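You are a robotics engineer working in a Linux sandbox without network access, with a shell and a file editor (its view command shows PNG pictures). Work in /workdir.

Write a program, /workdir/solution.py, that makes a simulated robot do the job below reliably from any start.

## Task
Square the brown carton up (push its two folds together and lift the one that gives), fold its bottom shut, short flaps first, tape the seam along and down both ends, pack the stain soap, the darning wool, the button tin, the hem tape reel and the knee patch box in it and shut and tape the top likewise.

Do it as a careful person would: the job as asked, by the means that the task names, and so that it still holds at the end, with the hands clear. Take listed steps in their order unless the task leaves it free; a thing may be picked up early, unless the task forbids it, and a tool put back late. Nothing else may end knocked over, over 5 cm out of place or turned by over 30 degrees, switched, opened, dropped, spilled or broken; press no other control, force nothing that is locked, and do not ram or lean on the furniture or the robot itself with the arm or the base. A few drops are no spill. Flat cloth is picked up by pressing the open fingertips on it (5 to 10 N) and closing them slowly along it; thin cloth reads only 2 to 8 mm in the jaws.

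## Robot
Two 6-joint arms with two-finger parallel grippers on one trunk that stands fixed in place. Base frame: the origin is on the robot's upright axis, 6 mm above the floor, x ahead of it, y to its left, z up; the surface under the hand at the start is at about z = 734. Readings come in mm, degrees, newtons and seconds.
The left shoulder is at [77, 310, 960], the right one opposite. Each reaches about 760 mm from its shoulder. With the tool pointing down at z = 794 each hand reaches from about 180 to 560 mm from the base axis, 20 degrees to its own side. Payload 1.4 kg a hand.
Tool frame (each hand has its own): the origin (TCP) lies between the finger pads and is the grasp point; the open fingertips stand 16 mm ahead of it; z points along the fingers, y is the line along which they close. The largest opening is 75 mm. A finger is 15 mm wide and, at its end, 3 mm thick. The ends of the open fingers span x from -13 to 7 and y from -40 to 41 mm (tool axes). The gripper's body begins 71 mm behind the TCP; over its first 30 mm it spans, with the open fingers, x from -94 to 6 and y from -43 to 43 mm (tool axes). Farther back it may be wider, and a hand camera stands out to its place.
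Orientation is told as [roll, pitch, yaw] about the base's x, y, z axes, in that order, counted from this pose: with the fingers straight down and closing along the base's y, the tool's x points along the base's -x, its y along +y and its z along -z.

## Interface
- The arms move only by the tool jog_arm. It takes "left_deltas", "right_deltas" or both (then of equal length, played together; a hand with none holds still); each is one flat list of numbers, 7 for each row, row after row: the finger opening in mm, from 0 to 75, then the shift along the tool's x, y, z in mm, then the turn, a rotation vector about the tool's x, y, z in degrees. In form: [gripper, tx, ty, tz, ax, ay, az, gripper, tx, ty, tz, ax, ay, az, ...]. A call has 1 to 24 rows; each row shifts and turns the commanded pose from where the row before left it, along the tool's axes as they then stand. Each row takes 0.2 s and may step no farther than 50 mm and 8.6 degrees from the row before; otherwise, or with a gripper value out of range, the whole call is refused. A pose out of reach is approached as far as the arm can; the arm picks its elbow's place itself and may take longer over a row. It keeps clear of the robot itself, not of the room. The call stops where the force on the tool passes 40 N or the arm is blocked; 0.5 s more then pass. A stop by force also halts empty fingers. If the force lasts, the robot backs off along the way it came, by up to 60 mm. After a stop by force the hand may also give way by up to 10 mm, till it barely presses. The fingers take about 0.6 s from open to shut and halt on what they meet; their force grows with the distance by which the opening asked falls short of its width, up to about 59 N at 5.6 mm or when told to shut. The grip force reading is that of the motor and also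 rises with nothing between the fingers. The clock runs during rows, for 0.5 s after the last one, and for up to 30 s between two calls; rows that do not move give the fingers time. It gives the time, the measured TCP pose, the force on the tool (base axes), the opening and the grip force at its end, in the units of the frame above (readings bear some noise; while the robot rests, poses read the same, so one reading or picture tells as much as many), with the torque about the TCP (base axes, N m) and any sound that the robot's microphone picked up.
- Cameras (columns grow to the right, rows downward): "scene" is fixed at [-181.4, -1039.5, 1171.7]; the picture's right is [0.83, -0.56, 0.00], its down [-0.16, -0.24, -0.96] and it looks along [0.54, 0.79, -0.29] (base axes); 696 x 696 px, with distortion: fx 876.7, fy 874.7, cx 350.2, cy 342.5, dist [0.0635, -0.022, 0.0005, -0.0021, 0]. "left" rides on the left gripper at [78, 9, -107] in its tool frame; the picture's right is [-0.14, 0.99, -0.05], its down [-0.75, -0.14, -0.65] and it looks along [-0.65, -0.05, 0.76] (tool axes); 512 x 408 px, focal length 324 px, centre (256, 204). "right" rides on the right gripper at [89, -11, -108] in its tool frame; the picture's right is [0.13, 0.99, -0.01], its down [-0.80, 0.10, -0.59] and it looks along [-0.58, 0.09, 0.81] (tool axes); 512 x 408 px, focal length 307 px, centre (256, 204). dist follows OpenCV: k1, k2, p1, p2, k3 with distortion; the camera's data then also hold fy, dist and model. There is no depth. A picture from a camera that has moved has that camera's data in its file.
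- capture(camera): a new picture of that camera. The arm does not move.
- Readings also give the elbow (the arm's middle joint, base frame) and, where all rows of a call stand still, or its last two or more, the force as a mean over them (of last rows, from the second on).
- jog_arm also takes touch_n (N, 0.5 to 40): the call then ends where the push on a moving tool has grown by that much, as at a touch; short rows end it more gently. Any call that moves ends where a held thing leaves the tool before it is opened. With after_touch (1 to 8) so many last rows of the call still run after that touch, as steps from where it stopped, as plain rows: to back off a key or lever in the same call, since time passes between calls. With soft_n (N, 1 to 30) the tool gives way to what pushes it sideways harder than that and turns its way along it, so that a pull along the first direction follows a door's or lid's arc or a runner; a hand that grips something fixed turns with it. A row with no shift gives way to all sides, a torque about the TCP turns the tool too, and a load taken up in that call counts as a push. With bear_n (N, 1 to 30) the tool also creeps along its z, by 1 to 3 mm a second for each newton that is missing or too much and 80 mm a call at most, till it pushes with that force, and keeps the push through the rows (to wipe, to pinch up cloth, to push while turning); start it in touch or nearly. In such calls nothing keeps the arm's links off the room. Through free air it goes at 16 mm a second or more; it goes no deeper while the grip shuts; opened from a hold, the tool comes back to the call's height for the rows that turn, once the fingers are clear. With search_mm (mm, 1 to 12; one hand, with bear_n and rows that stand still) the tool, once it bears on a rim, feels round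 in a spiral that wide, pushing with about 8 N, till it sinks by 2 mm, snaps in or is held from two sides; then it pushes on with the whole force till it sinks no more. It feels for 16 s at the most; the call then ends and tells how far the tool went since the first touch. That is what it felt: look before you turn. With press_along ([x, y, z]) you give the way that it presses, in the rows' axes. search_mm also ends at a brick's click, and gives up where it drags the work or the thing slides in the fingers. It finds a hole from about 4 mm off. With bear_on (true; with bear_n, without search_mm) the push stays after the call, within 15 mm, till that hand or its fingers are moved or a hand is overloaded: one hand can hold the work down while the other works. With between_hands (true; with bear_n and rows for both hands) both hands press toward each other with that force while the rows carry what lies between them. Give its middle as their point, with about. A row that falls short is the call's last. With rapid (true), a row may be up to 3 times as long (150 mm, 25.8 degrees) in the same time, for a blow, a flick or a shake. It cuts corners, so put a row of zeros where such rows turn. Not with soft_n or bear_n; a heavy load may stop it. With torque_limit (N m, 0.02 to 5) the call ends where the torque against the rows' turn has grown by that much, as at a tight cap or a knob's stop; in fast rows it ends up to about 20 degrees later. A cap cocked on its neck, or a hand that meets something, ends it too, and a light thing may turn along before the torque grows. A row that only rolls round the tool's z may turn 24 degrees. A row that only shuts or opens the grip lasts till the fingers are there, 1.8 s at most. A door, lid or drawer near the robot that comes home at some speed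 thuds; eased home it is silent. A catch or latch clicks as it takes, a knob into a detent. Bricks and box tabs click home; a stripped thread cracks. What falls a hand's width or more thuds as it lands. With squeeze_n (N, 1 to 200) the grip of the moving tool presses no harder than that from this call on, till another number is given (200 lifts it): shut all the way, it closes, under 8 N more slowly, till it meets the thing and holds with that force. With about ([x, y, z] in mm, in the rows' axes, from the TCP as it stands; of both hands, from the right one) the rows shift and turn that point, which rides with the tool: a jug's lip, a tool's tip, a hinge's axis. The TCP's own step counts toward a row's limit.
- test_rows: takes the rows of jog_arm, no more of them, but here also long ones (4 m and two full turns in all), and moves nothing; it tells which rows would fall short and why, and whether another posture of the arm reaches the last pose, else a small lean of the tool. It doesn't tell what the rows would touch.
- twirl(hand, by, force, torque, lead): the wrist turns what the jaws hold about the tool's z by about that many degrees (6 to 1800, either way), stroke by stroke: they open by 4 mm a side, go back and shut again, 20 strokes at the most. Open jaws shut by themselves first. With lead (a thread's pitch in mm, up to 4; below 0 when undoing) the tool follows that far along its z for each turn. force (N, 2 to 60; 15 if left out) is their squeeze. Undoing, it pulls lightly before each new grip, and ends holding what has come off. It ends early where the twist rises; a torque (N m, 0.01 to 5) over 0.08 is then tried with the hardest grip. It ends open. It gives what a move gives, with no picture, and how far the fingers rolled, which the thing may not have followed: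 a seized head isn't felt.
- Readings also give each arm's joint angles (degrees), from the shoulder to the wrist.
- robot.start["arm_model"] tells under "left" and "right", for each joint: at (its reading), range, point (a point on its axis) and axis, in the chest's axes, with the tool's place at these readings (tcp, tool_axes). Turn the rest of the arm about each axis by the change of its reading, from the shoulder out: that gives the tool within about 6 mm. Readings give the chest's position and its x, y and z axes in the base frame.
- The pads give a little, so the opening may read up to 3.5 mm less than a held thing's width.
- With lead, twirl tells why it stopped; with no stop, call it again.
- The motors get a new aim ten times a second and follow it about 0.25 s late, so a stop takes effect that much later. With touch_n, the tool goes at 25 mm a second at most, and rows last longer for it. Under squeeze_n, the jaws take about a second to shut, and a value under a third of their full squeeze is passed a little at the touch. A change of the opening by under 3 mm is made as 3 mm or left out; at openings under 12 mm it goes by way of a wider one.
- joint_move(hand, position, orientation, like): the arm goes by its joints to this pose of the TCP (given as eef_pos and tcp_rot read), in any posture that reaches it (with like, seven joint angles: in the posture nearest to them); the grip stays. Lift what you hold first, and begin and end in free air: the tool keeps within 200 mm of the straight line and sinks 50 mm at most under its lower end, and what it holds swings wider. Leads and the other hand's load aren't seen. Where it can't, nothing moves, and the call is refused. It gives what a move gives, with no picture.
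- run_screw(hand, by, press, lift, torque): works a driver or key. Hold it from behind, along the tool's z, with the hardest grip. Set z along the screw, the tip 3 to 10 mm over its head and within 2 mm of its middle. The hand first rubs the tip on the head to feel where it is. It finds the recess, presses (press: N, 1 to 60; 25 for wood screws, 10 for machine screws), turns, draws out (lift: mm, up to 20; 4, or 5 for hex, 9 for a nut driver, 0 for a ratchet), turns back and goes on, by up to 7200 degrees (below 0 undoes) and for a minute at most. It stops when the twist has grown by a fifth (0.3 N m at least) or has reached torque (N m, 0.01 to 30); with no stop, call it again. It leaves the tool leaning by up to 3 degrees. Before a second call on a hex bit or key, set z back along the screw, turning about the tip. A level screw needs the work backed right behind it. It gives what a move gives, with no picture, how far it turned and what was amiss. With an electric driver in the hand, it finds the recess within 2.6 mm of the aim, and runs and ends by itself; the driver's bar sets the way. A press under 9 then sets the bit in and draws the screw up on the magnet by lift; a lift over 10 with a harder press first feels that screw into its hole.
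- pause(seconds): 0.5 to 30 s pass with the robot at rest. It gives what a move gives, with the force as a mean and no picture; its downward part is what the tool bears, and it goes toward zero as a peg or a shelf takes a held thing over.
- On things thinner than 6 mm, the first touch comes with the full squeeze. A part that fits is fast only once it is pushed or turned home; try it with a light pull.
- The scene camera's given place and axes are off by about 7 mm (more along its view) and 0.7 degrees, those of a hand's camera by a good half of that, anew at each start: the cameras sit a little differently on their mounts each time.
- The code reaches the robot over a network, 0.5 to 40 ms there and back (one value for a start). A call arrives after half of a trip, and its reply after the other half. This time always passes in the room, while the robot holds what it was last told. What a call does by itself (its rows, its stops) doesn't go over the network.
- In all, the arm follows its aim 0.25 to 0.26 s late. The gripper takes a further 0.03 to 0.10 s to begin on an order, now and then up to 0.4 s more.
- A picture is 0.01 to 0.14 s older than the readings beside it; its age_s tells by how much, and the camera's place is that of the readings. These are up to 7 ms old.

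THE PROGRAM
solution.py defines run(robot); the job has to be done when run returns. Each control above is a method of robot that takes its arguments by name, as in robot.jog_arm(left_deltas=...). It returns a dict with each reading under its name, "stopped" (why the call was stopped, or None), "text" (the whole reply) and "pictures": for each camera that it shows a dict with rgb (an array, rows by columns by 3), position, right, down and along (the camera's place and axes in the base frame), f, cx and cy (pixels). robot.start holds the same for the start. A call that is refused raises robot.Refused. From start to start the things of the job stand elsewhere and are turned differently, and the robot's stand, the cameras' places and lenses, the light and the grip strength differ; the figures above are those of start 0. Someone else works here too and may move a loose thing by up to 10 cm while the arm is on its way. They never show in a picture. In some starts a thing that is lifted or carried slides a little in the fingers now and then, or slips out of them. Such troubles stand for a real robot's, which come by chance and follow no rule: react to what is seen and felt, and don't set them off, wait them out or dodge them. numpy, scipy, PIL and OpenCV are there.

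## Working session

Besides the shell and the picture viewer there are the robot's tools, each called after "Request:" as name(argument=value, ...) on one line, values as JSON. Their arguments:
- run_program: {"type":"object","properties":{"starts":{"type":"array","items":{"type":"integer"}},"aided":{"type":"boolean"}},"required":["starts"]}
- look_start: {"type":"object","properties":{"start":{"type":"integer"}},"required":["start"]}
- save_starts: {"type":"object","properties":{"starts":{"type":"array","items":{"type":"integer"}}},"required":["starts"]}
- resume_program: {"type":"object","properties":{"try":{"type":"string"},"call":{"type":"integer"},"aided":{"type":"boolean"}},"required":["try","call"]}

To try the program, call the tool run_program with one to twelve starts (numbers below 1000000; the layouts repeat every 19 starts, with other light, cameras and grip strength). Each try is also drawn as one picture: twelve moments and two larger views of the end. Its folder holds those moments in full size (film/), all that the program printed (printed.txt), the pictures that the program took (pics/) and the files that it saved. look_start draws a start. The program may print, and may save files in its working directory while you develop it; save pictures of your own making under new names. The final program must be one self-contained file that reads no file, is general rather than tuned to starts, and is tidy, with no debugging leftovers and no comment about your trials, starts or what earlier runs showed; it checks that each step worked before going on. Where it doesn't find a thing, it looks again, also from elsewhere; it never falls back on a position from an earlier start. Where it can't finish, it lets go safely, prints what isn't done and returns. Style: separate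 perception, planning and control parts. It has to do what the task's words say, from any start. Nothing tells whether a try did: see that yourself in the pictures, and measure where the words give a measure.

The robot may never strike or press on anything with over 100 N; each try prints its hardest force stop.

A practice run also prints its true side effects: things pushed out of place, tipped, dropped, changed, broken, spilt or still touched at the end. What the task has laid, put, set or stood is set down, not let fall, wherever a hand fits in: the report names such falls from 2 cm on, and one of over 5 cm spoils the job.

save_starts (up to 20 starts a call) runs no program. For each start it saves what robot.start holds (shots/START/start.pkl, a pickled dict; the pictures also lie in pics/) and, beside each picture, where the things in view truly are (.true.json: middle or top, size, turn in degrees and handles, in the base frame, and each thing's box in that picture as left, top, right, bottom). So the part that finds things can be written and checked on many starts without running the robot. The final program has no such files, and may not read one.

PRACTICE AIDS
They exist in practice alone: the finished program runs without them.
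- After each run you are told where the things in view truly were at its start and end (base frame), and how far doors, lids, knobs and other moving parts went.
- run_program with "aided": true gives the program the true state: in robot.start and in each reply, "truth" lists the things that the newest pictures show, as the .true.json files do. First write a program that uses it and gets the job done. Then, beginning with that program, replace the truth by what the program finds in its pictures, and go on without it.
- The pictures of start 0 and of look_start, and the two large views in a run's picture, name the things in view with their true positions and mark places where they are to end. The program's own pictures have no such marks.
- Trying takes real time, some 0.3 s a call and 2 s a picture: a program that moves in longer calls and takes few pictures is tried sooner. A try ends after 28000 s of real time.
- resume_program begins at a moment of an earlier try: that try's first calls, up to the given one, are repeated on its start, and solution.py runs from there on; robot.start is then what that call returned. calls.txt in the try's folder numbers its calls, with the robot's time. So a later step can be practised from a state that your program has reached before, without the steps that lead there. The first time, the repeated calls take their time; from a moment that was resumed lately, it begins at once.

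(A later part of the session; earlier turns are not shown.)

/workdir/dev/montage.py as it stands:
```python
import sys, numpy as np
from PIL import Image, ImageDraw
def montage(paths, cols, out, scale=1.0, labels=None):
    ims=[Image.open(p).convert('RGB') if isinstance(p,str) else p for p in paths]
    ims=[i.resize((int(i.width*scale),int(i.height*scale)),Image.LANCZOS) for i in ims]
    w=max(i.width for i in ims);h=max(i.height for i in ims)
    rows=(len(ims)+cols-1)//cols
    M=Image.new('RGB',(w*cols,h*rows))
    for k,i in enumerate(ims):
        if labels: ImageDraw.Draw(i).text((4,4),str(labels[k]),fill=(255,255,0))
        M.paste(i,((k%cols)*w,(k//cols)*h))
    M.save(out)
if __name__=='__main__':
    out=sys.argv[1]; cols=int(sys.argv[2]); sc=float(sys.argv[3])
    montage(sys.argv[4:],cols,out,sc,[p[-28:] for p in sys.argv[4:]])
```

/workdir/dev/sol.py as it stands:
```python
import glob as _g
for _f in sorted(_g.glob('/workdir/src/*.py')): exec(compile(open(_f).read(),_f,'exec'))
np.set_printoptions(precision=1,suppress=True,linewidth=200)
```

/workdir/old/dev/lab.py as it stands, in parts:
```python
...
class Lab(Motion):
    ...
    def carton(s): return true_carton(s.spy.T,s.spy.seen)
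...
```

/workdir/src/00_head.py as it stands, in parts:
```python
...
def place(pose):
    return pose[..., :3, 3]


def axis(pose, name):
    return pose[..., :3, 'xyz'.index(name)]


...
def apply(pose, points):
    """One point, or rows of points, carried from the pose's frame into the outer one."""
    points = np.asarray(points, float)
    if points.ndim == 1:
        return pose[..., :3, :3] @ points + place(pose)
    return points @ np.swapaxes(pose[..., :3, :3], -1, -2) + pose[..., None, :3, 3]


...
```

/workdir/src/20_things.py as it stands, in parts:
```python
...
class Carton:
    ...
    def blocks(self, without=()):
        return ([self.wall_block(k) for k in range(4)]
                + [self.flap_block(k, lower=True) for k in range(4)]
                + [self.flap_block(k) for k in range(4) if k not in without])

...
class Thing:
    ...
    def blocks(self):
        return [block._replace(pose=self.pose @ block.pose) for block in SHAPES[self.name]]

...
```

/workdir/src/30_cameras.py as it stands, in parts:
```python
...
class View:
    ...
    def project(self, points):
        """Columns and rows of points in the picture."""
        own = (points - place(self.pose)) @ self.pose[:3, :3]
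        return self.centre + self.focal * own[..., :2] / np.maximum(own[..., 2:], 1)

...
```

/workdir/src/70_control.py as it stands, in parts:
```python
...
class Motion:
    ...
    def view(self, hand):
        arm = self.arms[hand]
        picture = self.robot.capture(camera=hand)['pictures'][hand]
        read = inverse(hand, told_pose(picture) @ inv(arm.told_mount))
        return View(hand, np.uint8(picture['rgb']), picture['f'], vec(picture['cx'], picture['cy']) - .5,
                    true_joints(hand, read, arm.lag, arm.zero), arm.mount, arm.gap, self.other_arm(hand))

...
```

```bash
cd /workdir; cat dev/lab.py dev/sum dev/seg dev/dryall dev/ed.py; head -20 dev/pics.py; ls runs | tail -12; df -h /workdir | tail -1
```

```text
"""dev harness: truth-backed finders, logs, dumps, marks for resuming, dry runs"""
import glob,sys,os,pickle,json,time,traceback,copy
import sol
from sol import *
def I(v): return '['+' '.join('%d'%x for x in np.round(np.ravel(v)))+']'
WALLS=('right','back','left','front')
TRUE={GUN:'red tape gun',TRAY:'goods board'}
def true_carton(T,seen,flipped=False):
    g=lambda n:seen.get(n,{}).get('now',0)
    th=[T[n]['now'] if n!='back wall' else 180-T[n]['now'] for n in('right wall','left wall','back wall') if n in T] or [g('right wall')]
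    c=Carton(np.eye(4),float(np.mean(th)),tuple(g(w+' bottom flap') for w in WALLS),tuple(g(w+' top flap') for w in WALLS));A=[];B=[]
    for k,w in enumerate(WALLS):
        n='brown carton' if k==3 else w+' wall'
        if n in T: A.append(place(c.wall(k)));B.append(T[n]['centre'])
        for lo,e in enumerate((' bottom flap',' top flap')):
            if w+e in T: A+=[place(c.flap(k,None,lo)),place(c.flap_block(k,None,lo).pose)];B+=[T[w+e]['pivot'],T[w+e]['centre']]
    if len(A)<4: return None if T is seen else true_carton(seen,seen,flipped)
    A,B=np.array(A),np.array(B);R=spin(Rotation.align_vectors(B-B.mean(0),A-A.mean(0))[0].as_rotvec(degrees=True));c=replace(c,pose=shift(B.mean(0))@R@shift(-A.mean(0)))
    return c.other_end() if flipped else c
def half_turned(c):
    r=lambda a:(a[2],a[3],a[0],a[1]);return Carton(c.pose@turn('z',180),c.corner,r(c.upper),r(c.lower))
def like(c,g):
    if c is None: return None
    return max((c,half_turned(c),c.other_end(),half_turned(c.other_end())),key=lambda o:np.trace((inv(g.pose)@o.pose)[:3,:3])-np.abs(np.r_[o.lower]-g.lower).sum()/60)
def true_thing(T,name,guess=None):
    t=T.get(TRUE.get(name,name))
    if t is None: return None
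    yaw=t['yaw']+(90 if t['size'][1]>t['size'][0]+5 else 0)
    if guess is None or t['tilt']<2: 
        if guess is not None and name!=GUN: yaw=heading(guess.pose)+wrap(yaw-heading(guess.pose),180)
        return Thing(name,shift(t['centre'])@turn('z',yaw))
    G=guess.pose
    if name!=GUN: return Thing(name,shift(t['centre']-place(G))@G)
    from scipy.optimize import least_squares
    def res(x):
        P=G@shift(x[:3])@spin(x[3:]);return np.r_[place(P)-t['centre'],apply(P,HANDLE)-t['handles'][0],wrap(heading(P)-t['yaw'])*norm(P[:2,0]),acos(P[2,2])-t['tilt'],x[3:]*.02]
    x=least_squares(res,np.zeros(6)).x;return Thing(name,G@shift(x[:3])@spin(x[3:]))
def cs(c): return 'none' if c is None else 'C%s y%.0f t%.0f sq%.0f u%s'%(I(place(c.pose)),heading(c.pose),acos(c.pose[2,2]),c.corner,I(c.upper))+(' l'+I(c.lower) if np.abs(wrap(np.r_[c.lower],90)).max()>3 else '')
def ts(t): return 'none' if t is None else '%s y%.0f'%(I(place(t.pose)),heading(t.pose))
class Spy:
    def __init__(s,robot,P): s.rb=robot;s.start=robot.start;s.r=dict(robot.start);s.n=0;s.Refused=getattr(robot,'Refused',KeyError);s.seen={};s.T={};s.P=P;s.up(s.r)
    def up(s,r):
        if 'truth' in r: s.T={t['name'].replace('brown carton ',''):t for t in r['truth']};s.seen.update(s.T)
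    def __getattr__(s,name):
        def f(**k):
            r=getattr(s.rb,name)(**k);s.n+=1;s.r.update(r);s.up(r)
            ex=[l for l in r['text'].split('\n') if l and not l.startswith(('time','left_','right_','chest','left joints allow','right joints allow','taken'))]
            if ex: s.P('  #',s.n,ex)
            return r
        return f
class Stop(BaseException): pass
FINDERS=('find_scene','find_carton','find_thing','find_held','still_there','is_taped')
def run(robot,real=(),resume=None,until=None,calls=10**6,snap=True,first=None):
    dry=isinstance(robot,Dry);f=robot.out if dry else open('log.txt','w');t0=time.time()
    def P(*a): print(*a,file=f,flush=True)
    spy=Spy(robot,P);aided='truth' in robot.start;state=dict(step=0);real=FINDERS if real=='all' else real
    def say(*a):
        P('!!',*a)
        if not dry: print(spy.n,*a)
    sol.print=say
    if resume:
        st=pickle.load(open(resume,'rb'));bench=Bench.__new__(Bench);bench.__dict__.update(st['bench'],robot=spy);spy.n=st['n'];spy.seen={**st['seen'],**spy.seen};state=st['state']
    else: bench=Bench(spy)
    def tc(g=None):
        g=g or (bench.scene and bench.scene.carton)
        if dry and g: return g
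        c=true_carton(spy.T,spy.seen) if aided and not dry else None
        return like(c,g) if g else c
    def t_scene(views):
        if dry: return robot.scene
        things={n:true_thing(spy.seen,n) for n in SHAPES}
        return Scene(float(spy.seen['brown carton']['foot_top_z'][0]),true_carton(spy.seen,spy.seen),things) if all(things.values()) else None
    def t_thing(views,scene,g,*a): return g if dry else true_thing(spy.seen,g.name,g)
    def t_still(views,scene,body):
        t=tc() if isinstance(body,Carton) else t_thing(views,scene,body);return norm(place(t.pose)-place(body.pose))<6
    truth=dict(find_scene=t_scene,find_carton=lambda v,s,g:tc(g[0]),find_thing=t_thing,find_held=t_thing,still_there=t_still,is_taped=lambda v,s:min(tc().upper)>80)
    def finder(name):
        own=ORIG.get(name)
        def g(*a):
            t=truth[name](*a) if aided else None;c0=time.process_time()
            if not dry: pickle.dump((a,t),open('d_%04d_%s.pkl'%(spy.n,name),'wb'))
            r=own(*a) if name in real else t
            sh=lambda x:cs(x) if isinstance(x,Carton) else ts(x) if isinstance(x,Thing) else '%.1f %s %s'%(x.floor,cs(x.carton),[ts(q) for q in x.things.values()]) if isinstance(x,Scene) else x
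            P(spy.n,'==',name,sh(r),*(['(%.1fs)'%(time.process_time()-c0)] if name in real else []),*(['\n      true',sh(t)] if name in real and aided else []),*(['was',ts(a[2])] if name=='find_held' else []));return r
        return g
    for name in FINDERS: setattr(sol,name,finder(name))
    def cal(views):
        if dry: return {h:np.zeros(12) for h in HANDS}
        pickle.dump(views,open('d_%04d_calibrate.pkl'%spy.n,'wb'));e=ORIG['calibrate'](views);P('cal',e);return e
    sol.calibrate=cal
    def take_(b,thing,pick):
        if dry: robot.width[pick.hand]=thing.width
        return ORIG['take'](b,thing,pick)
    sol.take=take_
    def mark(tag):
        P('MARK',spy.n,tag,'sim %.0f real %.0f'%(spy.r.get('time',0),time.time()-t0))
        if not dry: pickle.dump(dict(bench={k:v for k,v in bench.__dict__.items() if k!='robot' and not callable(v)},n=spy.n,seen=spy.seen,state=state),open('s_%04d.pkl'%spy.n,'wb'))
        else: pickle.dump(bench.scene,open('/workdir/view/dry/%s_%d.pkl'%(robot.k,spy.n),'wb'))
        if spy.n>calls or until and (until==tag or until=='%d%s'%(state['step'],tag)): raise Stop
    def play(moves,**k):
        fr=sys._getframe(1)
        while fr.f_code.co_name in('move','push','hold'): fr=fr.f_back
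        try: Motion.play(bench,moves,**k)
        finally:
            o=[spy.n,'%s:%d'%(fr.f_code.co_name[:8],fr.f_lineno)]
            if aided and not dry and bench.scene:
                c=cs(tc((bench.scene.doubts+[None])[0]))
                if c!=state.get('c'): o.append(c)
                state['c']=c
            for h in moves:
                a=bench.arms[h];o+=[h[0].upper()+I(a.tip)]+(['q'+I(inverse(h,a.aim))] if dry else ['m'+I(a.miss),'F'+I(a.force),'g%.0f'%a.gap])
                if a.held and aided and not dry:
                    g=a.held.moved(a.pose@a.held.pose);t=true_thing(spy.T,g.name,g)
                    if t: o.append('held'+I(place(t.pose)-place(g.pose)))
            P(*o)
    bench.play=play
    def attempt(act,*d): mark(act.__name__);return Bench.attempt(bench,act,*d)
    bench.attempt=attempt
    def pack_(b,name): mark(name);return ORIG['pack'](b,name)
    sol.pack=pack_
    def stepper(k,fn):
        def g(b): state['step']=k;mark('step');fn(b)
        return g
    sol.STEPS=[(w,stepper(k,fn)) for k,(w,fn) in enumerate(ORIG['STEPS'])][state['step']:];sol.Bench=lambda r:bench
    try:
        if first: exec(first,dict(vars(sol),b=bench,bench=bench,Stop=Stop,P=P,spy=spy,mark=mark))
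        sol.run(spy)
    except Stop: P('stopped')
    except Exception: P(traceback.format_exc());print(traceback.format_exc()[-600:])
    sol.Bench=Bench;P('END',spy.n,'sim %.0f real %.0f cpu %.0f'%(spy.r.get('time',0),time.time()-t0,time.process_time()))
ORIG=dict(vars(sol))
def why(space,tools):
    """which limit binds at each pose"""
    for T in np.reshape(tools,(-1,4,4)):
        q=inverse(space.hand,T);c,r=arm_balls(space.hand,q,space.carried);B=BODY+space.blocks;D=np.array([(block_distance(c,[b])-r).reshape(-1,len(r)).min(0) for b in B]);i,j=np.unravel_index(D.argmin(),D.shape)
        print(space.hand[0],I(place(T)),'q',I(q),'room %.0f floor %.0f block %.0f (#%d %s ball %s) all %.0f'%(joint_room(q),(c[:,2]-r).min()-space.floor,D.min(),i,B[i].paint,I(space.carried[j]) if j<len(space.carried) else j-len(space.carried),space.clearance(q)))
def verbose():
    def settle(score,spread,start,what,at_least=-6,**k):
        x,best=best_of(score,spread,np.array(start,float),**k);print(what,x,'%.1f'%best);e=Space.ease
        def ease(s,t,enough=15): why(s,t);return e(s,t,enough)
        Space.ease=ease;score(x[None]);Space.ease=e;return x
    sol.settle=settle
class Dry:
    def __init__(s,k,out):
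        s.out=out;s.k=k;s.start=pickle.load(open(f'/workdir/shots/{k}/start.pkl','rb'));T={}
        for c in['scene','left','right']:
            for t in json.load(open(f'/workdir/shots/{k}/pics/000_{c}.true.json'))['things']: T.setdefault(t['name'].replace('brown carton ',''),t)
        fs=[g for g in glob.glob('/workdir/runs/*/d_*_find_scene.pkl') if int(g.split('start')[1].split('/')[0])%19==k];fs=[t for t in(pickle.load(open(g,'rb'))[1] for g in fs[:3]) if t]
        if fs: s.scene=Scene(fs[0].floor,fs[0].carton,fs[0].things)
        else:
            c=true_carton(T,T);z=round(c.left_fold[2,3]);th={n:true_thing(T,n) for n in SHAPES};p=np.mean([T[n]['centre'] for n in GOODS if n in T],0);g=apply(c.left_fold,(530,0,29));print('missing',[n for n in th if not th[n]],file=out)
            th[GUN]=th[GUN] or Thing(GUN,shift(np.clip(g[0]-40,400,510),*g[1:])@turn('z',-15));th[TRAY]=th[TRAY] or Thing(TRAY,shift(*p[:2],z+3))
            s.scene=Scene(z,c,{n:t or Thing(n,shift(p+(0,120,0))) for n,t in th.items()})
        s.start['truth']=list(T.values());s.a={h:Arm(h,s.start) for h in HANDS};s.c={h:s.a[h].command for h in HANDS};s.r=dict(s.start);s.width=dict(left=3,right=3)
    def reply(s,**k):
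        r=s.r;r.update(text='',stopped=None,pictures={});r['time']+=.5+.2*max(len(k.get(h+'_deltas',[])) for h in HANDS)/7
        for h in HANDS:
            for d in np.reshape(k.get(h+'_deltas',[]),(-1,7)):
                assert 0<=d[0]<=75 and np.isfinite(d).all(),d
                s.c[h]=T=s.c[h]@shift(d[1:4])@spin(d[4:]);a=inverse(h,T);g=1 if h=='right' else -1
                if d[0]>r[h+'_opening']+1 and r[h+'_opening']==s.width[h]: s.width[h]=3
                r[h+'_opening']=max(d[0],s.width[h])
                r[h+'_eef_pos']=list(place(T));r[h+'_tcp_rot']=list(Rotation.from_matrix((T@turn('y',180))[:3,:3]).as_euler('xyz',degrees=True));r[h+'_joint angles']=[g*a[0],a[1],0,a[2]+90,a[3],90-g*a[4],g*a[5]]
            C=s.c[h]@s.a[h].told_mount;r['pictures'][h]=dict(s.start['pictures'][h],position=place(C),along=axis(C,'z'),right=axis(C,'x'))
        return r
    jog_arm=pause=capture=reply
if __name__=='__main__':
    os.makedirs('/workdir/view/dry',exist_ok=True);row=Arm.row;sol.FRICTION=sol.FRICTION*1e-3
    def free(s,aim,opening,push): s.weight=0;return row(s,aim,opening,0*push)
    Arm.row=free
    for k in sys.argv[1:]:
        t=time.time();fn='/workdir/view/dry/%s.txt'%k;run(Dry(int(k),open(fn,'w')));L=open(fn).read().split('\n');bad=[l[3:] for l in L if l.startswith('!!')]
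        print(k,L[-2],'%.0fs'%(time.time()-t),[b[-70:] for b in dict.fromkeys(bad)],flush=True)
#!/bin/bash
# short story of runs with this number
for d in $(ls -d /workdir/runs/$1_start${2:-*}); do echo "== $d"; grep -E '^(MARK|!!|END|  #|Trace|[A-Za-z]*Error)|== find_carton' $d/log.txt | grep -v "heard: rip" | sed -E 's/ sim [0-9]+ real [0-9]+$//; s/== find_carton//; s/^MARK //' | cut -c1-${3:-110} | awk '{if($2 ~ /^C\[/){printf " -> %s\n",substr($0,index($0,"C["))}else printf "%s; ",$0}'; echo; done
#!/bin/bash
# dev/seg run start from to
awk -v a=$3 -v b=$4 '{n=($1=="MARK"||$1=="#")?$2:($1+0>0?$1:n)} n>=a && n<=b' /workdir/runs/$1_start$2/log.txt | cut -c1-${5:-170}
#!/bin/bash
cd /workdir; (dev/py dev/lab.py 0 1 2 3 4 5 6 7 8 9 > /tmp/o1 2>&1 &  dev/py dev/lab.py 10 11 12 13 14 15 16 17 18 > /tmp/o2 2>&1; wait); cat /tmp/o1 /tmp/o2 | sed 's/The carton is packed and sealed./OK/; s/Setback: //g; s/no posture was found to/NP/g; s/real.*cpu [0-9]*//' | cut -c1-300
def sub(f,a,b,n=1):
    import glob
    if not f.startswith('/'): f=glob.glob('/workdir/src/%s*'%f)[0]
    s=open(f).read(); assert s.count(a)>=1,(f,a); assert n==0 or s.count(a)==1,('many',f,a); open(f,'w').write(s.replace(a,b))
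def cut(f,a,b,new):
    """replace from marker a up to (not including) marker b"""
    import glob
    if not f.startswith('/'): f=glob.glob('/workdir/src/%s*'%f)[0]
    s=open(f).read(); i=s.index(a); j=len(s) if b is None else s.index(b,i+1); open(f,'w').write(s[:i]+new+s[j:])
import sys,glob,os,subprocess
sys.path.insert(0,'/workdir/dev')
from montage import *
import argparse
ap=argparse.ArgumentParser();ap.add_argument('-r',default=None);ap.add_argument('-c',type=int,default=3);ap.add_argument('-w',type=int,default=512);ap.add_argument('-k',default='');ap.add_argument('-b',default=None);ap.add_argument('-s',default=':');ap.add_argument('-o',default='a')
a=ap.parse_args()
d=glob.glob('/workdir/runs/%s_*'%a.r)[0] if a.r else subprocess.getoutput('/workdir/dev/last')
fs=sorted(glob.glob(d+'/pics/*.png'),key=lambda f:int(os.path.basename(f).split('_')[0]))
fs=[f for f in fs if '/000_' not in f and a.k in os.path.basename(f)]
fs=eval('fs[%s]'%a.s) if ':' in a.s else [fs[i] for i in eval('[%s]'%a.s)]
ims=[]
for f in fs:
    i=Image.open(f)
    if 'scene' in f:
        if a.b: i=i.crop(eval(a.b))
    else: i=i.rotate(180)
    ims.append(i.resize((a.w,int(a.w*i.height/i.width)),Image.LANCZOS))
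montage(ims,a.c,'/workdir/view/%s.png'%a.o,1,[os.path.basename(f) for f in fs])
044_start7
045_start7
046_start7
047_start7
048_start7
049_start0
049_start1
049_start2
050_start3
050_start4
050_start5
050_start7
/dev/vda        252G  2.2G   79G   3% /
```

```bash
cd /workdir; dev/seg 050 3 90 112 190; echo; dev/seg 050 7 93 122 190
```

```text
91 travel:177 L[328 -89 908] m[1 -2 -3] F[0 0 0] g75
93 travel:177 R[247 -427 917] m[1 0 1] F[0 0 1] g75
94 == find_carton C[423 -296 763] y-105 t90 sq18 u[1 0 0 0]
MARK 94 push_the_folds_together sim 168 real 162
95 travel:177 R[376 -458 812] m[2 -2 0] F[0 -1 3] g45
96 travel:177 L[472 -105 773] m[2 2 -6] F[0 1 1] g0
98 == still_there True
99 push_the:54 C[422 -298 756] y-105 t90 sq12 u[1 0 0 0] L[465 -98 739] m[10 -5 -1] F[1 -1 -1] g0 R[382 -437 790] m[2 -2 -1] F[0 0 0] g45
100 push_the:55 C[423 -295 755] y-106 t90 sq10 u[1 0 0 0] L[463 -119 740] m[8 1 -2] F[0 -1 -1] g0 R[382 -417 786] m[6 -7 3] F[1 1 -1] g45
101 push_the:61 C[419 -309 755] y-105 t90 sq10 u[1 0 0 0] L[451 -137 744] m[20 19 -6] F[0 -1 2] g0 R[384 -391 804] m[5 -27 0] F[0 1 0] g45
102 push_the:61 C[419 -311 754] y-105 t90 sq10 u[1 0 0 0] L[454 -136 744] m[17 19 -6] F[1 0 1] g0 R[389 -385 823] m[2 -26 -3] F[0 0 0] g45
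103 push_the:61 L[473 -118 740] m[-1 -4 -2] F[2 3 0] g0 R[403 -399 838] m[0 -6 0] F[0 1 -2] g45
104 push_the:61 L[478 -114 739] m[-1 -18 -2] F[3 1 -3] g0 R[427 -405 862] m[3 6 -3] F[0 1 -3] g45
105 push_the:61 C[419 -310 754] y-105 t90 sq10 u[1 0 0 0] L[488 -118 739] m[-8 -25 -1] F[3 -2 -3] g0 R[450 -394 877] m[5 7 -1] F[0 1 -3] g45
106 push_the:61 L[512 -138 744] m[-28 -15 -6] F[1 -2 -2] g0 R[474 -377 885] m[4 6 2] F[0 1 -3] g45
107 push_the:61 C[419 -314 754] y-106 t90 sq11 u[1 0 0 0] L[504 -153 740] m[-16 -11 -3] F[0 -3 -2] g0 R[492 -358 892] m[3 6 1] F[0 1 -3] g45
108 push_the:61 C[411 -332 755] y-108 t90 sq11 u[1 0 0 0] L[493 -171 743] m[-3 3 -5] F[0 -2 -1] g0 R[496 -330 891] m[5 3 2] F[1 0 -2] g45
109 push_the:61 C[408 -339 756] y-108 t90 sq12 u[1 0 0 0] L[490 -178 749] m[0 10 -11] F[0 0 -1] g0 R[496 -306 874] m[3 6 13] F[1 1 -2] g45
110 push_the:75 C[408 -339 757] y-107 t90 sq12 u[1 0 0 0] L[491 -177 749] m[-1 9 -11] F[-1 3 0] g0 R[496 -304 875] m[3 4 12] F[0 1 1] g45
111 push_the:77 C[408 -338 755] y-107 t90 sq12 u[1 0 0 0] L[476 -126 770] m[5 1 11] F[-1 3 2] g0

93 == find_carton C[501 -191 771] y-91 t90 sq15 u[1 -1 0 0]
MARK 93 push_the_folds_together sim 170 real 158
94 travel:177 R[498 -362 818] m[0 0 -3] F[0 0 1] g45
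95 travel:177 L[506 7 782] m[-1 2 -3] F[0 0 0] g0
97 == still_there True
98 push_the:54 L[500 10 746] m[4 -1 3] F[0 1 0] g0 R[498 -339 795] m[1 0 -1] F[0 0 0] g45
99 push_the:55 C[501 -188 771] y-91 t90 sq15 u[1 -1 0 0] L[502 -4 745] m[3 -1 4] F[-1 -1 0] g0 R[497 -325 790] m[2 0 4] F[0 2 -1] g45
100 push_the:61 C[501 -186 777] y-91 t90 sq20 u[1 -1 0 0] L[500 -4 745] m[4 -1 4] F[0 -6 -1] g0 R[497 -319 803] m[2 -1 6] F[0 7 -1] g45
101 push_the:61 C[501 -181 789] y-91 t90 sq30 u[1 -1 0 0] L[500 -4 746] m[4 -1 3] F[0 -8 -1] g0 R[497 -309 825] m[1 -4 1] F[0 8 -1] g46
102 push_the:61 C[502 -175 799] y-90 t90 sq39 u[1 -1 0 0] L[500 -5 745] m[3 -5 4] F[0 -6 -2] g0 R[498 -296 845] m[1 -4 4] F[0 6 -1] g45
103 push_the:61 C[503 -168 808] y-90 t90 sq46 u[1 -1 0 0] L[500 -4 746] m[0 -16 4] F[1 -6 0] g0 R[500 -284 865] m[2 -6 6] F[0 3 1] g45
104 push_the:61 C[504 -163 821] y-90 t90 sq47 u[1 -1 0 0] L[500 -4 745] m[-3 -26 4] F[1 -8 -3] g0 R[502 -272 886] m[2 -4 2] F[0 2 0] g45
105 push_the:61 C[506 -163 829] y-89 t91 sq57 u[1 -1 0 0] L[502 -17 746] m[-8 -24 3] F[0 -10 -4] g0 R[504 -261 901] m[-1 2 -2] F[0 3 -3] g45
106 push_the:61 C[501 -166 833] y-87 t91 sq80 u[1 -1 0 0] L[494 -45 747] m[-3 -6 2] F[0 -8 -1] g0 R[501 -242 909] m[2 2 -5] F[0 3 -4] g47
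107 push_the:61 C[493 -161 830] y-84 t87 sq104 u[1 -1 0 0] L[478 -68 748] m[12 13 1] F[0 -2 2] g0 R[500 -215 902] m[1 0 2] F[0 2 -2] g45
108 push_the:61 C[492 -144 823] y-84 t89 sq114 u[1 -1 0 0] L[482 -63 746] m[8 7 3] F[-1 -1 2] g0 R[496 -189 891] m[3 1 7] F[0 2 -1] g45
109 push_the:75 C[495 -142 821] y-85 t90 sq112 u[1 -1 0 0] L[488 -54 747] m[2 -1 2] F[-1 1 1] g0 R[497 -188 890] m[2 0 8] F[0 0 -2] g45
110 push_the:77 L[484 -13 782] m[2 0 10] F[-1 1 1] g0
111 travel:177 L[313 321 1070] m[2 1 -1] F[0 0 0] g0
112 push_the:80 C[494 -134 816] y-85 t90 sq120 u[1 -1 0 0] R[495 -172 881] m[3 2 9] F[0 1 -2] g45
113 push_the:80 C[493 -126 811] y-85 t90 sq127 u[1 -1 0 0] R[494 -159 871] m[3 4 9] F[0 1 -1] g45
114 push_the:80 C[493 -116 807] y-85 t90 sq132 u[1 -1 0 0] R[494 -145 863] m[2 5 3] F[0 1 -2] g45
115 push_the:80 C[493 -113 804] y-85 t90 sq135 u[1 -1 0 0] R[493 -139 857] m[2 9 -2] F[1 3 -4] g45
117 push_the:82 C[498 -172 826] y-85 t90 sq85 u[1 -1 0 0] R[506 -257 904] m[-2 0 -4] F[0 0 0] g45
118 push_the:83 R[507 -266 933] m[-3 0 -3] F[0 0 1] g45
119 travel:177 L[442 23 971] m[0 -3 1] F[-1 0 1] g75
121 travel:177 R[362 -313 984] m[-1 0 2] F[-1 1 2] g75
122 == find_carton C[498 -172 826] y-85 t90 sq85 u[1 -1 0 0]
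MARK 122 stand_the_carton_up sim 228 real 223
```

```bash
cd /workdir; dev/seg 050 7 140 208 150; ls old/dev | head -80 | tr '\n' ' '; grep -n "def tuck" -A32 old/dev/f7.py | cut -c1-220
```

```text
140 == find_carton C[417 -195 874] y-84 t0 sq85 u[1 1 0 0]
MARK 140 step sim 274 real 270
MARK 140 fold_a_short_flap sim 274 real 270
142 travel:177 R[412 -304 1007] m[0 -1 2] F[0 0 1] g40
144 == still_there True
145 fold_a_s:119 R[410 -305 973] m[2 0 6] F[0 0 2] g40
146 pinch:105 R[412 -304 974] m[0 -1 5] F[0 0 2] g3
148 fold_a_s:122 C[417 -188 874] y-84 t0 sq85 u[56 -3 0 0] R[412 -251 948] m[0 -6 4] F[0 0 -7] g3
149 fold_a_s:124 C[418 -189 874] y-85 t0 sq85 u[56 -3 0 0] R[412 -249 944] m[0 -4 3] F[1 0 -7] g15
150 fold_a_s:127 C[418 -189 874] y-85 t0 sq86 u[61 -2 0 0] R[411 -245 936] m[1 -3 3] F[0 1 -9] g23
151 fold_a_s:127 C[418 -187 874] y-85 t0 sq88 u[88 -2 0 0] R[407 -234 913] m[4 -8 20] F[0 1 -6] g30
152 fold_a_s:127 C[418 -186 874] y-86 t0 sq88 u[86 -2 0 0] R[407 -230 913] m[4 -6 13] F[0 0 -5] g38
153 fold_a_s:127 C[418 -186 874] y-86 t0 sq88 u[88 -2 0 0] R[406 -229 912] m[5 -3 10] F[0 -1 -6] g41
154 fold_a_s:127 C[418 -186 874] y-86 t0 sq88 u[95 -2 0 0] R[407 -228 910] m[4 -2 9] F[0 0 -6] g41
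155 fold_a_s:127 C[418 -186 874] y-86 t0 sq88 u[102 -2 0 0] R[407 -228 905] m[4 -1 10] F[0 0 -7] g41
156 fold_a_s:127 C[418 -186 874] y-86 t0 sq88 u[109 -2 0 0] R[407 -230 901] m[4 1 10] F[0 0 -6] g41
157 fold_a_s:127 C[418 -186 874] y-86 t0 sq88 u[116 -2 0 0] R[407 -232 898] m[4 3 10] F[0 0 -5] g41
158 fold_a_s:127 C[418 -186 874] y-86 t0 sq88 u[122 -2 0 0] R[407 -235 896] m[4 4 8] F[0 0 -3] g41
159 fold_a_s:127 C[418 -186 874] y-86 t0 sq88 u[127 -2 0 0] R[408 -237 894] m[4 4 6] F[0 0 -2] g41
160 fold_a_s:127 C[418 -186 874] y-86 t0 sq88 u[132 -2 0 0] R[407 -239 890] m[5 4 5] F[0 -1 -3] g41
161 fold_a_s:127 C[418 -186 874] y-86 t0 sq88 u[138 -2 0 0] R[406 -241 885] m[5 3 6] F[0 -1 -3] g41
162 fold_a_s:132 C[417 -191 874] y-83 t0 sq87 u[75 -2 0 0] R[412 -230 950] m[0 1 3] F[0 0 1] g41
164 travel:177 L[369 -2 1022] m[0 -1 1] F[-1 0 1] g75
167 travel:177 L[314 324 1070] m[1 -1 -2] F[0 0 -1] g75
169 travel:177 R[292 -334 1040] m[-1 0 -1] F[-4 4 5] g75
170 == find_carton C[417 -191 874] y-83 t0 sq87 u[75 -2 0 0]
MARK 170 fold_a_short_flap sim 327 real 327
172 travel:177 R[399 -83 1008] m[-1 2 1] F[0 0 1] g40
174 == still_there True
175 fold_a_s:119 R[397 -84 973] m[1 3 6] F[0 0 2] g40
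176 pinch:105 C[417 -193 874] y-83 t0 sq87 u[75 -2 0 0] R[398 -82 974] m[-1 1 5] F[-1 0 2] g3
178 fold_a_s:122 C[416 -197 874] y-84 t0 sq87 u[75 -2 56 0] R[402 -134 948] m[-1 5 4] F[1 1 -7] g3
179 fold_a_s:124 C[417 -197 874] y-83 t0 sq87 u[75 -2 61 0] R[402 -137 938] m[-1 4 8] F[0 0 -6] g15
180 fold_a_s:127 C[415 -198 874] y-83 t0 sq87 u[75 -2 65 0] R[401 -142 933] m[1 3 7] F[0 0 -8] g23
181 fold_a_s:127 C[414 -199 874] y-83 t0 sq87 u[75 -2 73 -1] R[401 -149 925] m[1 4 8] F[0 0 -9] g30
182 fold_a_s:127 C[413 -200 874] y-84 t0 sq87 u[75 -1 82 -1] R[399 -155 917] m[3 3 10] F[0 -1 -9] g38
183 fold_a_s:127 C[411 -201 874] y-84 t0 sq87 u[75 -1 93 -1] R[398 -159 909] m[5 4 14] F[0 0 -10] g41
184 fold_a_s:127 C[410 -202 874] y-84 t0 sq87 u[75 -1 101 -1] R[397 -159 905] m[6 2 15] F[0 -1 -9] g41
185 fold_a_s:127 C[410 -202 874] y-84 t0 sq87 u[75 -1 106 -1] R[397 -158 903] m[6 0 14] F[0 -1 -8] g41
186 fold_a_s:127 C[410 -202 874] y-84 t0 sq87 u[75 -1 112 -1] R[397 -156 901] m[6 -2 12] F[0 -1 -6] g41
187 fold_a_s:127 C[410 -202 874] y-84 t0 sq87 u[75 -1 117 -1] R[396 -156 900] m[7 -2 10] F[0 0 -3] g41
188 fold_a_s:127 C[411 -202 874] y-84 t0 sq87 u[75 -1 121 -1] R[397 -153 899] m[6 -3 8] F[0 0 0] g41
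189 fold_a_s:127 C[411 -202 874] y-84 t0 sq87 u[75 -1 126 -1] R[396 -151 897] m[7 -3 5] F[0 0 -1] g41
190 fold_a_s:127 C[411 -202 874] y-84 t0 sq87 u[75 -1 132 -1] R[396 -151 889] m[6 0 8] F[0 1 -1] g41
191 fold_a_s:127 C[411 -202 874] y-84 t0 sq87 u[75 -1 137 -1] R[396 -148 886] m[6 -1 6] F[0 1 -2] g41
192 fold_a_s:132 C[413 -195 874] y-85 t0 sq87 u[75 -1 75 -1] R[403 -155 951] m[0 -2 5] F[0 0 3] g41
193 travel:177 R[294 -408 1071] m[-2 0 -2] F[0 0 -1] g41
195 travel:177 L[366 2 1024] m[0 0 3] F[0 0 1] g75
198 travel:177 L[314 323 1069] m[1 -1 0] F[0 0 0] g75
200 travel:177 R[294 -332 1042] m[0 1 -1] F[-2 2 3] g75
201 == find_carton C[413 -195 874] y-85 t0 sq87 u[75 -1 75 -1]
MARK 201 crease_a_short_flap sim 382 real 387
202 travel:177 R[405 -110 949] m[-1 3 -2] F[0 0 0] g62
204 == still_there True
205 crease_a:140 C[416 -209 861] y6 t90 sq87 u[74 -1 76 0] R[392 -88 850] m[11 -10 17] F[0 -1 1] g62
206 crease_a:144 R[400 -102 938] m[4 -4 9] F[0 0 4] g62
207 back_off:51 R[391 -95 1002] m[-1 -1 3] F[0 0 2] g62
208 travel:177 C[416 -209 861] y7 t90 sq87 u[74 -1 76 0] R[290 -408 1072] m[2 0 -3] F[1 0 -2] g62
bot.py c1.py c2.py c3.py c4.py c5.py c6.py c7.py c8.py c9.py cam.py e1.py e10.py e11.py e2.py e3.py e4.py e5.py e6.py e7.py e8.py e9.py f1.py f2.py f3.py f4.py f5.py f6.py f7.py g1.py kin.py lab.py lay.py m1.py plan.py q1.py q2.py q3.py q4.py s1.py s2.py s3.py states t1.py t2.py t3.py 3:def tuck(b,h,k,top=149,r=58):
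4-    c=b.carton();best=None;half=(180-top)/2;g=2*r*sin(half)+2*BOARD*cos(half);G=62
5-    for side in(0,180):
6-        def poses(x,up,side=side):
7-            up=np.asarray(up,float);x=x[...,None,:];lean=half+x[...,2]
8-            return shift(up[:,None]*Z+np.interp(up,[0,50],[0,8])[:,None]*-axis(c.wall(k),'y'))@c.flap(k,180-half)@shift(x[...,0],0,r*cos(half))@turn('x',-x[...,2]*np.interp(up,[0,50],[1,1]))@turn('y',x[...,1])@turn('z'
9-        sp=b.space(h,b.tz,b.fixed+[c.flap_block(j) for j in LONG]+[c.wall_block(j) for j in LONG],G,alone=True)
10-        x,s=best_of(lambda x:sp.ease(poses(x,[0,30,80])).min(1)-.02*abs(x[:,0])-.02*abs(x[:,1])-.03*x[:,2]**2,[20,20,5])
11-        if best is None or s>best[0]: best=(s,x,poses)
12-    s,x,poses=best;b.P('tuck',k,s,x,g)
13-    b.travel(b.space(h,b.tz,b.fixed+b.gun+c.blocks(),G),poses(x,[80])[0],G)
14-    b.move(h,poses(x,[50,25,0]),push=-Z*vec(1,3,3.5)[:,None],pace=7,rest=1);b.st('in',h)
15-    b.move(h,opening=g,push=-Z*2.5,rows=4,rest=1);b.st('squeezed',h);b.cap('scene')
16-    b.move(h,opening=G,rows=2);b.move(h,poses(x,[25,50,80]),push=-Z*vec(1,0,0)[:,None],pace=8);b.st()
17-def run(robot):
18-    b=Lab(robot,'s2');tuck(b,'right',2);tuck(b,'right',0);b.mark('tucked');carry(b,'right',(470,-215),172);b.mark('turned')
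19-    if b.dry: c=b.carton();c=replace(c,pose=shift(470,-215,874)@turn('z',172));b.carton=lambda:c
20-    longs(b);b.mark('long')
21-    if b.dry: c=b.carton();b.carton=lambda:c.folded(LONG,47)
22-    if min(b.carton().upper)<35: return
23-    take(b);hold(b,0);b.cap('scene','left')
24-    if b.dry: b.carton=lambda:c.folded(LONG,90)
25-    c=b.carton();P=lid(c)
26-    b.travel(b.space('right',b.tz,b.fixed+c.blocks(),22),gunat(P,-150,10,28)@b.v['g'],pace=20);b.cap('scene');gunst(b,'ready');b.mark('ready')
```

```bash
cd /workdir; cut -c1-250 old/dev/f2.py | head -60; ls runs/029_start7; grep -n "" runs/029_start7/log.txt | tail -22 | cut -c1-200
```

```text
from lab import *
G=40
def fold_plan(b,h,c,k,top,mid,r=58):
    a0=c.upper[k];best=None
    def gap(A): return np.interp(A,[mid,mid+1,mid+20],[3,15,G])
    for side in(1,-1):
        def poses(x,A,out=0,side=side,like=None):
            A=np.asarray(A,float);x=x[...,None,:];grip=turn('y',180+x[...,1])@turn('z',90-90*side);A2=A if like is None else 0*A+like
            R=c.flap(k,np.minimum(A2,mid))@grip;R[...,:3,3]=0
            R=spin(x[...,2:5]*np.interp(A2,[mid,min(top,110)],[0,1])[...,None])@R
            p=place(c.flap(k,A)@shift(x[...,0],1.5,r+out))
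            return shift(p)@R@shift(-TIP-side*Y*gap(A2)[...,None]/2)
        A1=np.linspace(a0,mid,3);A2=np.linspace(mid+8,top,5);B=b.fixed+c.blocks([k])
        s1=b.space(h,b.tz,B,G,tips=False,alone=True)
        s0=b.space(h,b.tz,B,4,tips=False,alone=True);own=Space(h,np.array([v for v in hand_balls(h,G) if v[2]<-30]),0,[c.flap_block(k,A2)])
        def score(x):
            P=poses(x,A2)
            return np.min(np.c_[s0.ease(poses(x,A1)),s1.ease(np.concatenate([poses(x,[a0],30),P],1)),own.ease(P)*2],1)-.02*abs(x[:,0])-.03*abs(x[:,1])-np.maximum(abs(x[:,0])-50,0)-.02*norm(x[:,2:]-x0[2:])
        x0=np.r_[0,0,-mid*axis(c.flap(k),'x')]
        x,s=best_of(score,[25,25,15,15,25],x0)
        if best is None or s>best[0]: best=(s,x,poses)
    return (*best,gap)
def fold(b,h,k,top=125,mid=57):
    c=b.carton();s,x,poses,gap=fold_plan(b,h,c,k,top,mid);b.P('fold',h,k,'%.0f'%s,x);a0=c.upper[k];arm=b.arms[h];o=axis(c.wall(k),'y');w=1.4 if k%2 else 1
    way=lambda A:-(Z+o*np.interp(A,[20,48,57,90,130],[0,.33,.22,0,-.25])[:,None])
    b.travel(b.space(h,b.tz,b.fixed+b.gun+c.blocks(),40),poses(x,[a0],30)[0],40)
    b.move(h,poses(x,[a0]),pace=8);b.move(h,opening=0,rows=4,rest=2);b.st('pinched',h)
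    S=np.linspace(a0,mid,6)[1:];b.move(h,poses(x,S),push=way(S)*np.linspace(3,7*w,5)[:,None],pace=6,rest=1);b.st('bent',h)
    b.move(h,poses(x,[mid+1]),15,rest=2)
    for i,a in enumerate(np.linspace(mid+1,top,int((top-mid)/5))[1:]):
        V=np.clip(-arm.force[2]+.7,5,11*w);b.move(h,poses(x,[a]),gap(a),push=V*way([a]),rows=2,pace=12)
        if i%2 or a==top: b.st('%.0f %.0f'%(a,V),h)
        if norm(place(arm.pose)-place(arm.aim))>22: break
    b.cap('scene');b.wait(5);b.st('dwell',h)
    P=poses(x,np.linspace(a,a-45,4)[1:],like=a);b.move(h,np.r_[P,shift(20*Z)@P[-1:]],push=arm.push*vec(.55,.2,0,0)[:,None],pace=6);b.st('back')
def run(robot):
    b=Lab(robot,'stood');b.st()
    b.travel(b.space('left',b.tz,b.fixed+b.carton().blocks()),forward('left',vec(-15,-25,10,70,0,0)))
    fold(b,'right',0);b.mark('s0')
    fold(b,'right',2);b.wait(20);b.st();b.mark('s2')
calls.txt
film
film.png
log.txt
pics
printed.txt
solution.py
5:60 69 9 C [ 442 -178  874] yaw -92 tilt 0 sq 88 up [88 -2  0  0] lo [0 1 1 2] R dp [ -5   8 -20] F [ 0.   0.6 -6.3] g 30.1
6:62 80 6 C [ 442 -176  874] yaw -91 tilt 0 sq 89 up [90 -2  0  0] lo [0 1 1 2] R dp [ -7   3 -11] F [ 0.9 -0.6 -5.5] g 40.0
7:64 92 8 C [ 441 -176  874] yaw -91 tilt 0 sq 89 up [107  -2   0   0] lo [0 1 1 2] R dp [ -7  -1 -13] F [-0.2 -0.3 -6.8] g 39.7
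8:66 103 8 C [ 440 -177  874] yaw -92 tilt 0 sq 89 up [120  -2   0   0] lo [0 1 1 3] R dp [ -8  -6 -13] F [-0.3 -0.  -5.8] g 39.7
9:68 114 5 C [ 440 -177  874] yaw -92 tilt 0 sq 89 up [129  -2   0   0] lo [0 1 1 3] R dp [-9 -4 -9] F [-0.5 -0.8 -0.6] g 39.7
10:70 125 5 C [ 440 -177  874] yaw -91 tilt 0 sq 89 up [141  -2   0   0] lo [0 1 1 3] R dp [-9 -5 -9] F [-0.7 -1.  -1. ] g 39.7
11:72 dwell C [ 440 -177  874] yaw -91 tilt 0 sq 89 up [141  -2   0   0] lo [0 1 1 3] R dp [-9 -5 -9] F [-0.7 -1.  -1. ] g 39.7
12:73 back C [ 441 -186  874] yaw -89 tilt 0 sq 88 up [84 -2  0  0] lo [0 1 1 1]
13:MARK s0 029_start7 74
14:fold right 2 12 [ -3.  -23.6 -64.2   7.2   2.1]
15:77 pinched C [ 441 -186  874] yaw -89 tilt 0 sq 88 up [84 -2  0  0] lo [0 1 1 1] R dp [-1 -1 -5] F [-0.4  0.   2.1] g 2.6
16:79 bent C [ 439 -188  874] yaw -89 tilt 0 sq 87 up [84 -2 56  0] lo [0 2 1 1] R dp [-2 -3 -6] F [ 0.5 -0.5 -6.3] g 2.6
17:82 69 6 C [ 437 -191  874] yaw -89 tilt 0 sq 87 up [84 -2 72  0] lo [0 1 1 2] R dp [-4 -1 -7] F [ 0.4 -0.4 -6.5] g 30.1
18:84 80 8 C [ 436 -192  874] yaw -89 tilt 0 sq 87 up [84 -2 88  0] lo [0 1 1 2] R dp [ -5   0 -10] F [ 0.  -0.8 -8.4] g 41.3
19:86 92 9 C [ 434 -193  874] yaw -90 tilt 0 sq 87 up [ 84  -2 104   0] lo [0 1 1 2] R dp [ -7   2 -12] F [-0.4 -1.  -7.6] g 41.3
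20:88 103 6 C [ 434 -193  874] yaw -90 tilt 0 sq 87 up [ 84  -2 115   0] lo [0 1 1 2] R dp [ -7   4 -10] F [-0.2 -0.6 -3. ] g 41.0
21:90 114 5 C [ 434 -193  874] yaw -90 tilt 0 sq 87 up [ 84  -2 125   0] lo [0 1 1 2] R dp [-7  4 -6] F [ 0.4  0.2 -1.4] g 41.0
22:92 125 5 C [ 434 -192  874] yaw -90 tilt 0 sq 87 up [ 84  -2 135   0] lo [0 1 1 2] R dp [-7  1 -6] F [ 0.2  0.9 -1.8] g 40.6
23:94 dwell C [ 434 -191  874] yaw -90 tilt 0 sq 87 up [ 84  -2 136   0] lo [0 1 1 2] R dp [-7  2 -7] F [ 0.1  0.9 -1.5] g 40.6
24:95 back C [ 435 -185  874] yaw -91 tilt 0 sq 87 up [84 -2 81  0] lo [0 1 1 1]
25:96  C [ 435 -185  874] yaw -91 tilt 0 sq 87 up [84 -2 81  0] lo [0 1 1 1]
26:MARK s2 029_start7 97
```

```bash
cd /workdir; head -16 runs/035_start7/log.txt | cut -c1-220; ls runs/050_start7/film runs/050_start7/pics | tail -30 | tr '\n' ' '
```

```text
tuck 2 14.530393553047288 [ 0.  23.5  0.1] 37.745064797538156
99 in C [ 435 -185  874] yaw -91 tilt 0 sq 87 up [ 84  -2 134   0] lo [0 1 1 1] R dp [-5 -6 -4] F [ 0.2  0.8 -2. ] g 62.1
100 squeezed C [ 435 -190  874] yaw -91 tilt 0 sq 87 up [ 84  -2 150   0] lo [0 1 1 1] R dp [-4 -5 -8] F [-0.2  0.7 -0. ] g 36.8
103  C [ 436 -182  874] yaw -93 tilt 0 sq 87 up [84 -2 85  0] lo [0 1 1 1]
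tuck 0 14.621980440247466 [  6.4 -12.5   0.1] 37.745064797538156
105 in C [ 436 -182  874] yaw -93 tilt 0 sq 87 up [135  -2  85   0] lo [0 1 1 1] R dp [-5  2 -3] F [ 0.3 -0.5 -2.4] g 61.4
106 squeezed C [ 436 -180  874] yaw -93 tilt 0 sq 87 up [148  -2  85   0] lo [0 1 1 1] R dp [-6  2 -6] F [ 0.3 -0.6 -0.6] g 37.8
109  C [ 439 -184  874] yaw -91 tilt 0 sq 87 up [96 -2 85  0] lo [0 1 1 1]
MARK tucked 035_start7 110
carry 11.04084505311922 [  0.8 -33.6  -5.1] 3 -96.73755438772616
114 pinched C [ 440 -183  878] yaw -91 tilt 3 sq 87 up [89 -2 85 -4] lo [0 1 1 1] R dp [ 1  0 -1] F [-0.4 -0.3  1.2] g 2.6
116 there C [ 464 -214  877] yaw 173 tilt 2 sq 87 up [89 -2 85 -2] lo [0 1 1 1] R dp [-3  2 -2] F [-0.1 -0.4  1.1] g 2.6
119  C [ 465 -213  874] yaw 173 tilt 0 sq 87 up [89 -2 85 -2] lo [0 1 1 1]
MARK turned 035_start7 120
longs right 14.639478682032177 [ -1.6  -9.9  -6.6 166.4]
longs left 14.817905557201215 [-4.2 -3.7  2.5 51.6]
205_right.json 205_right.png 208_left.json 208_left.png 209_right.json 209_right.png 233_left.json 233_left.png 238_right.json 238_right.png 241_left.json 241_left.png 242_right.json 242_right.png 249_left.json 249_left.png 255_right.json 255_right.png 260_left.json 260_left.png 265_right.json 265_right.png 269_left.json 269_left.png 274_right.json 274_right.png 278_left.json 278_left.png 283_right.json 283_right.png 
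```

```bash
cd /workdir; cat dev/sol.py dev/montage.py dev/py; grep -A6 "^cal" runs/050_start3/log.txt | cut -c1-200; grep find_scene runs/050_start3/log.txt | cut -c1-100; cat > dev/ov.py <<'E'
"""overlay of truth (and optional found) on dumped views"""
from lab import *
from PIL import Image
from montage import montage
EDG=[(i,j) for i in range(8) for j in range(i) if np.abs(CORNERS[i]-CORNERS[j]).sum()==2]
def draw(im,view,blocks,col,s):
    for b in blocks:
        if b.drum:
            a=np.arange(0,361,15);L=[apply(b.pose,vec(cos(a),sin(a),z)*b.half) for z in(-1,1)]
        else: c=apply(b.pose,CORNERS*b.half);L=[np.linspace(c[i],c[j],8) for i,j in EDG]
        for l in L:
            l=l[(l-place(view.pose))@axis(view.pose,'z')>30]
            if len(l)>1: cv2.polylines(im,[np.int32(((view.project(l)+.5)*s-.5)*8)],False,col,1,cv2.LINE_AA,3)
def bl(x):
    if isinstance(x,Scene): return x.carton.blocks()+[b for t in x.things.values() for b in t.blocks()]
    return x.blocks() if hasattr(x,'blocks') else []
def show(items,s=1,cols=3,out='a'):
    ims=[]
    for v,*bs in items:
        im=cv2.resize(v.rgb,None,fx=s,fy=s,interpolation=cv2.INTER_CUBIC if s>1 else cv2.INTER_AREA)
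        for b,c in zip(bs,((0,255,0),(255,0,255),(0,200,255))): draw(im,v,bl(b),c,s)
        ims.append(Image.fromarray(im[::-1,::-1]))
    montage(ims,cols,'/workdir/view/%s.png'%out,1,['%d%s'%(i,it[0].hand[0]) for i,it in enumerate(items)])
def load(p): return pickle.load(open(sorted(glob.glob('/workdir/runs/'+p+'*'))[0],'rb'))
if __name__=='__main__':
    it=[]
    for p in sys.argv[3:]:
        a,t=load(p);it+=[(v,t if bl(t) else a[2] if len(a)>2 else None) for v in a[0]]
    show(it,float(sys.argv[1]),int(sys.argv[2]))
E
dev/py dev/ov.py 1.3 2 050_start3/d_0094 050_start3/d_0098
```

```text
import glob as _g
for _f in sorted(_g.glob('/workdir/src/*.py')): exec(compile(open(_f).read(),_f,'exec'))
np.set_printoptions(precision=1,suppress=True,linewidth=200)
import sys, numpy as np
from PIL import Image, ImageDraw
def montage(paths, cols, out, scale=1.0, labels=None):
    ims=[Image.open(p).convert('RGB') if isinstance(p,str) else p for p in paths]
    ims=[i.resize((int(i.width*scale),int(i.height*scale)),Image.LANCZOS) for i in ims]
    w=max(i.width for i in ims);h=max(i.height for i in ims)
    rows=(len(ims)+cols-1)//cols
    M=Image.new('RGB',(w*cols,h*rows))
    for k,i in enumerate(ims):
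        if labels: ImageDraw.Draw(i).text((4,4),str(labels[k]),fill=(255,255,0))
        M.paste(i,((k%cols)*w,(k//cols)*h))
    M.save(out)
if __name__=='__main__':
    out=sys.argv[1]; cols=int(sys.argv[2]); sc=float(sys.argv[3])
    montage(sys.argv[4:],cols,out,sc,[p[-28:] for p in sys.argv[4:]])
#!/bin/bash
OMP_NUM_THREADS=1 OPENBLAS_NUM_THREADS=1 PYTHONPATH=$PYTHONPATH:/workdir/dev exec python3 "$@"
cal {'left': array([-0.9, -0. , -0.5,  1.6, -0.4,  1.1, -9. ,  1. ,  2.3,  0.1, -0. , -0. ]), 'right': array([-0.3,  0.4, -0.6,  4.3, -2.7,  2.5,  1. , -1.1, -1.5,  0.1, -0.2,  0. ])}
59 == find_scene 736.0 C[407 -297 743] y-99 t90 sq2 u[0 0 0 0] ['[356 -615 765] y-3', '[489 31 739] y8', '[578 30 756] y133', '[480 -8 762] y137', '[387 -15 756] y-169', '[507 75 756] y131', '[390 68 
MARK 59 step sim 103 real 92
MARK 59 lift_the_fold sim 103 real 92
61 travel:177 C[407 -297 743] y-99 t90 sq2 u[0 0 0 0] R[277 -444 785] m[4 -4 3] F[0 -2 3] g70
63 travel:177 L[270 -214 766] m[-2 -2 -2] F[1 -3 -2] g0
65 == still_there True
59 == find_scene 736.0 C[407 -297 743] y-99 t90 sq2 u[0 0 0 0] ['[356 -615 765] y-3', '[489 31 739] 
```

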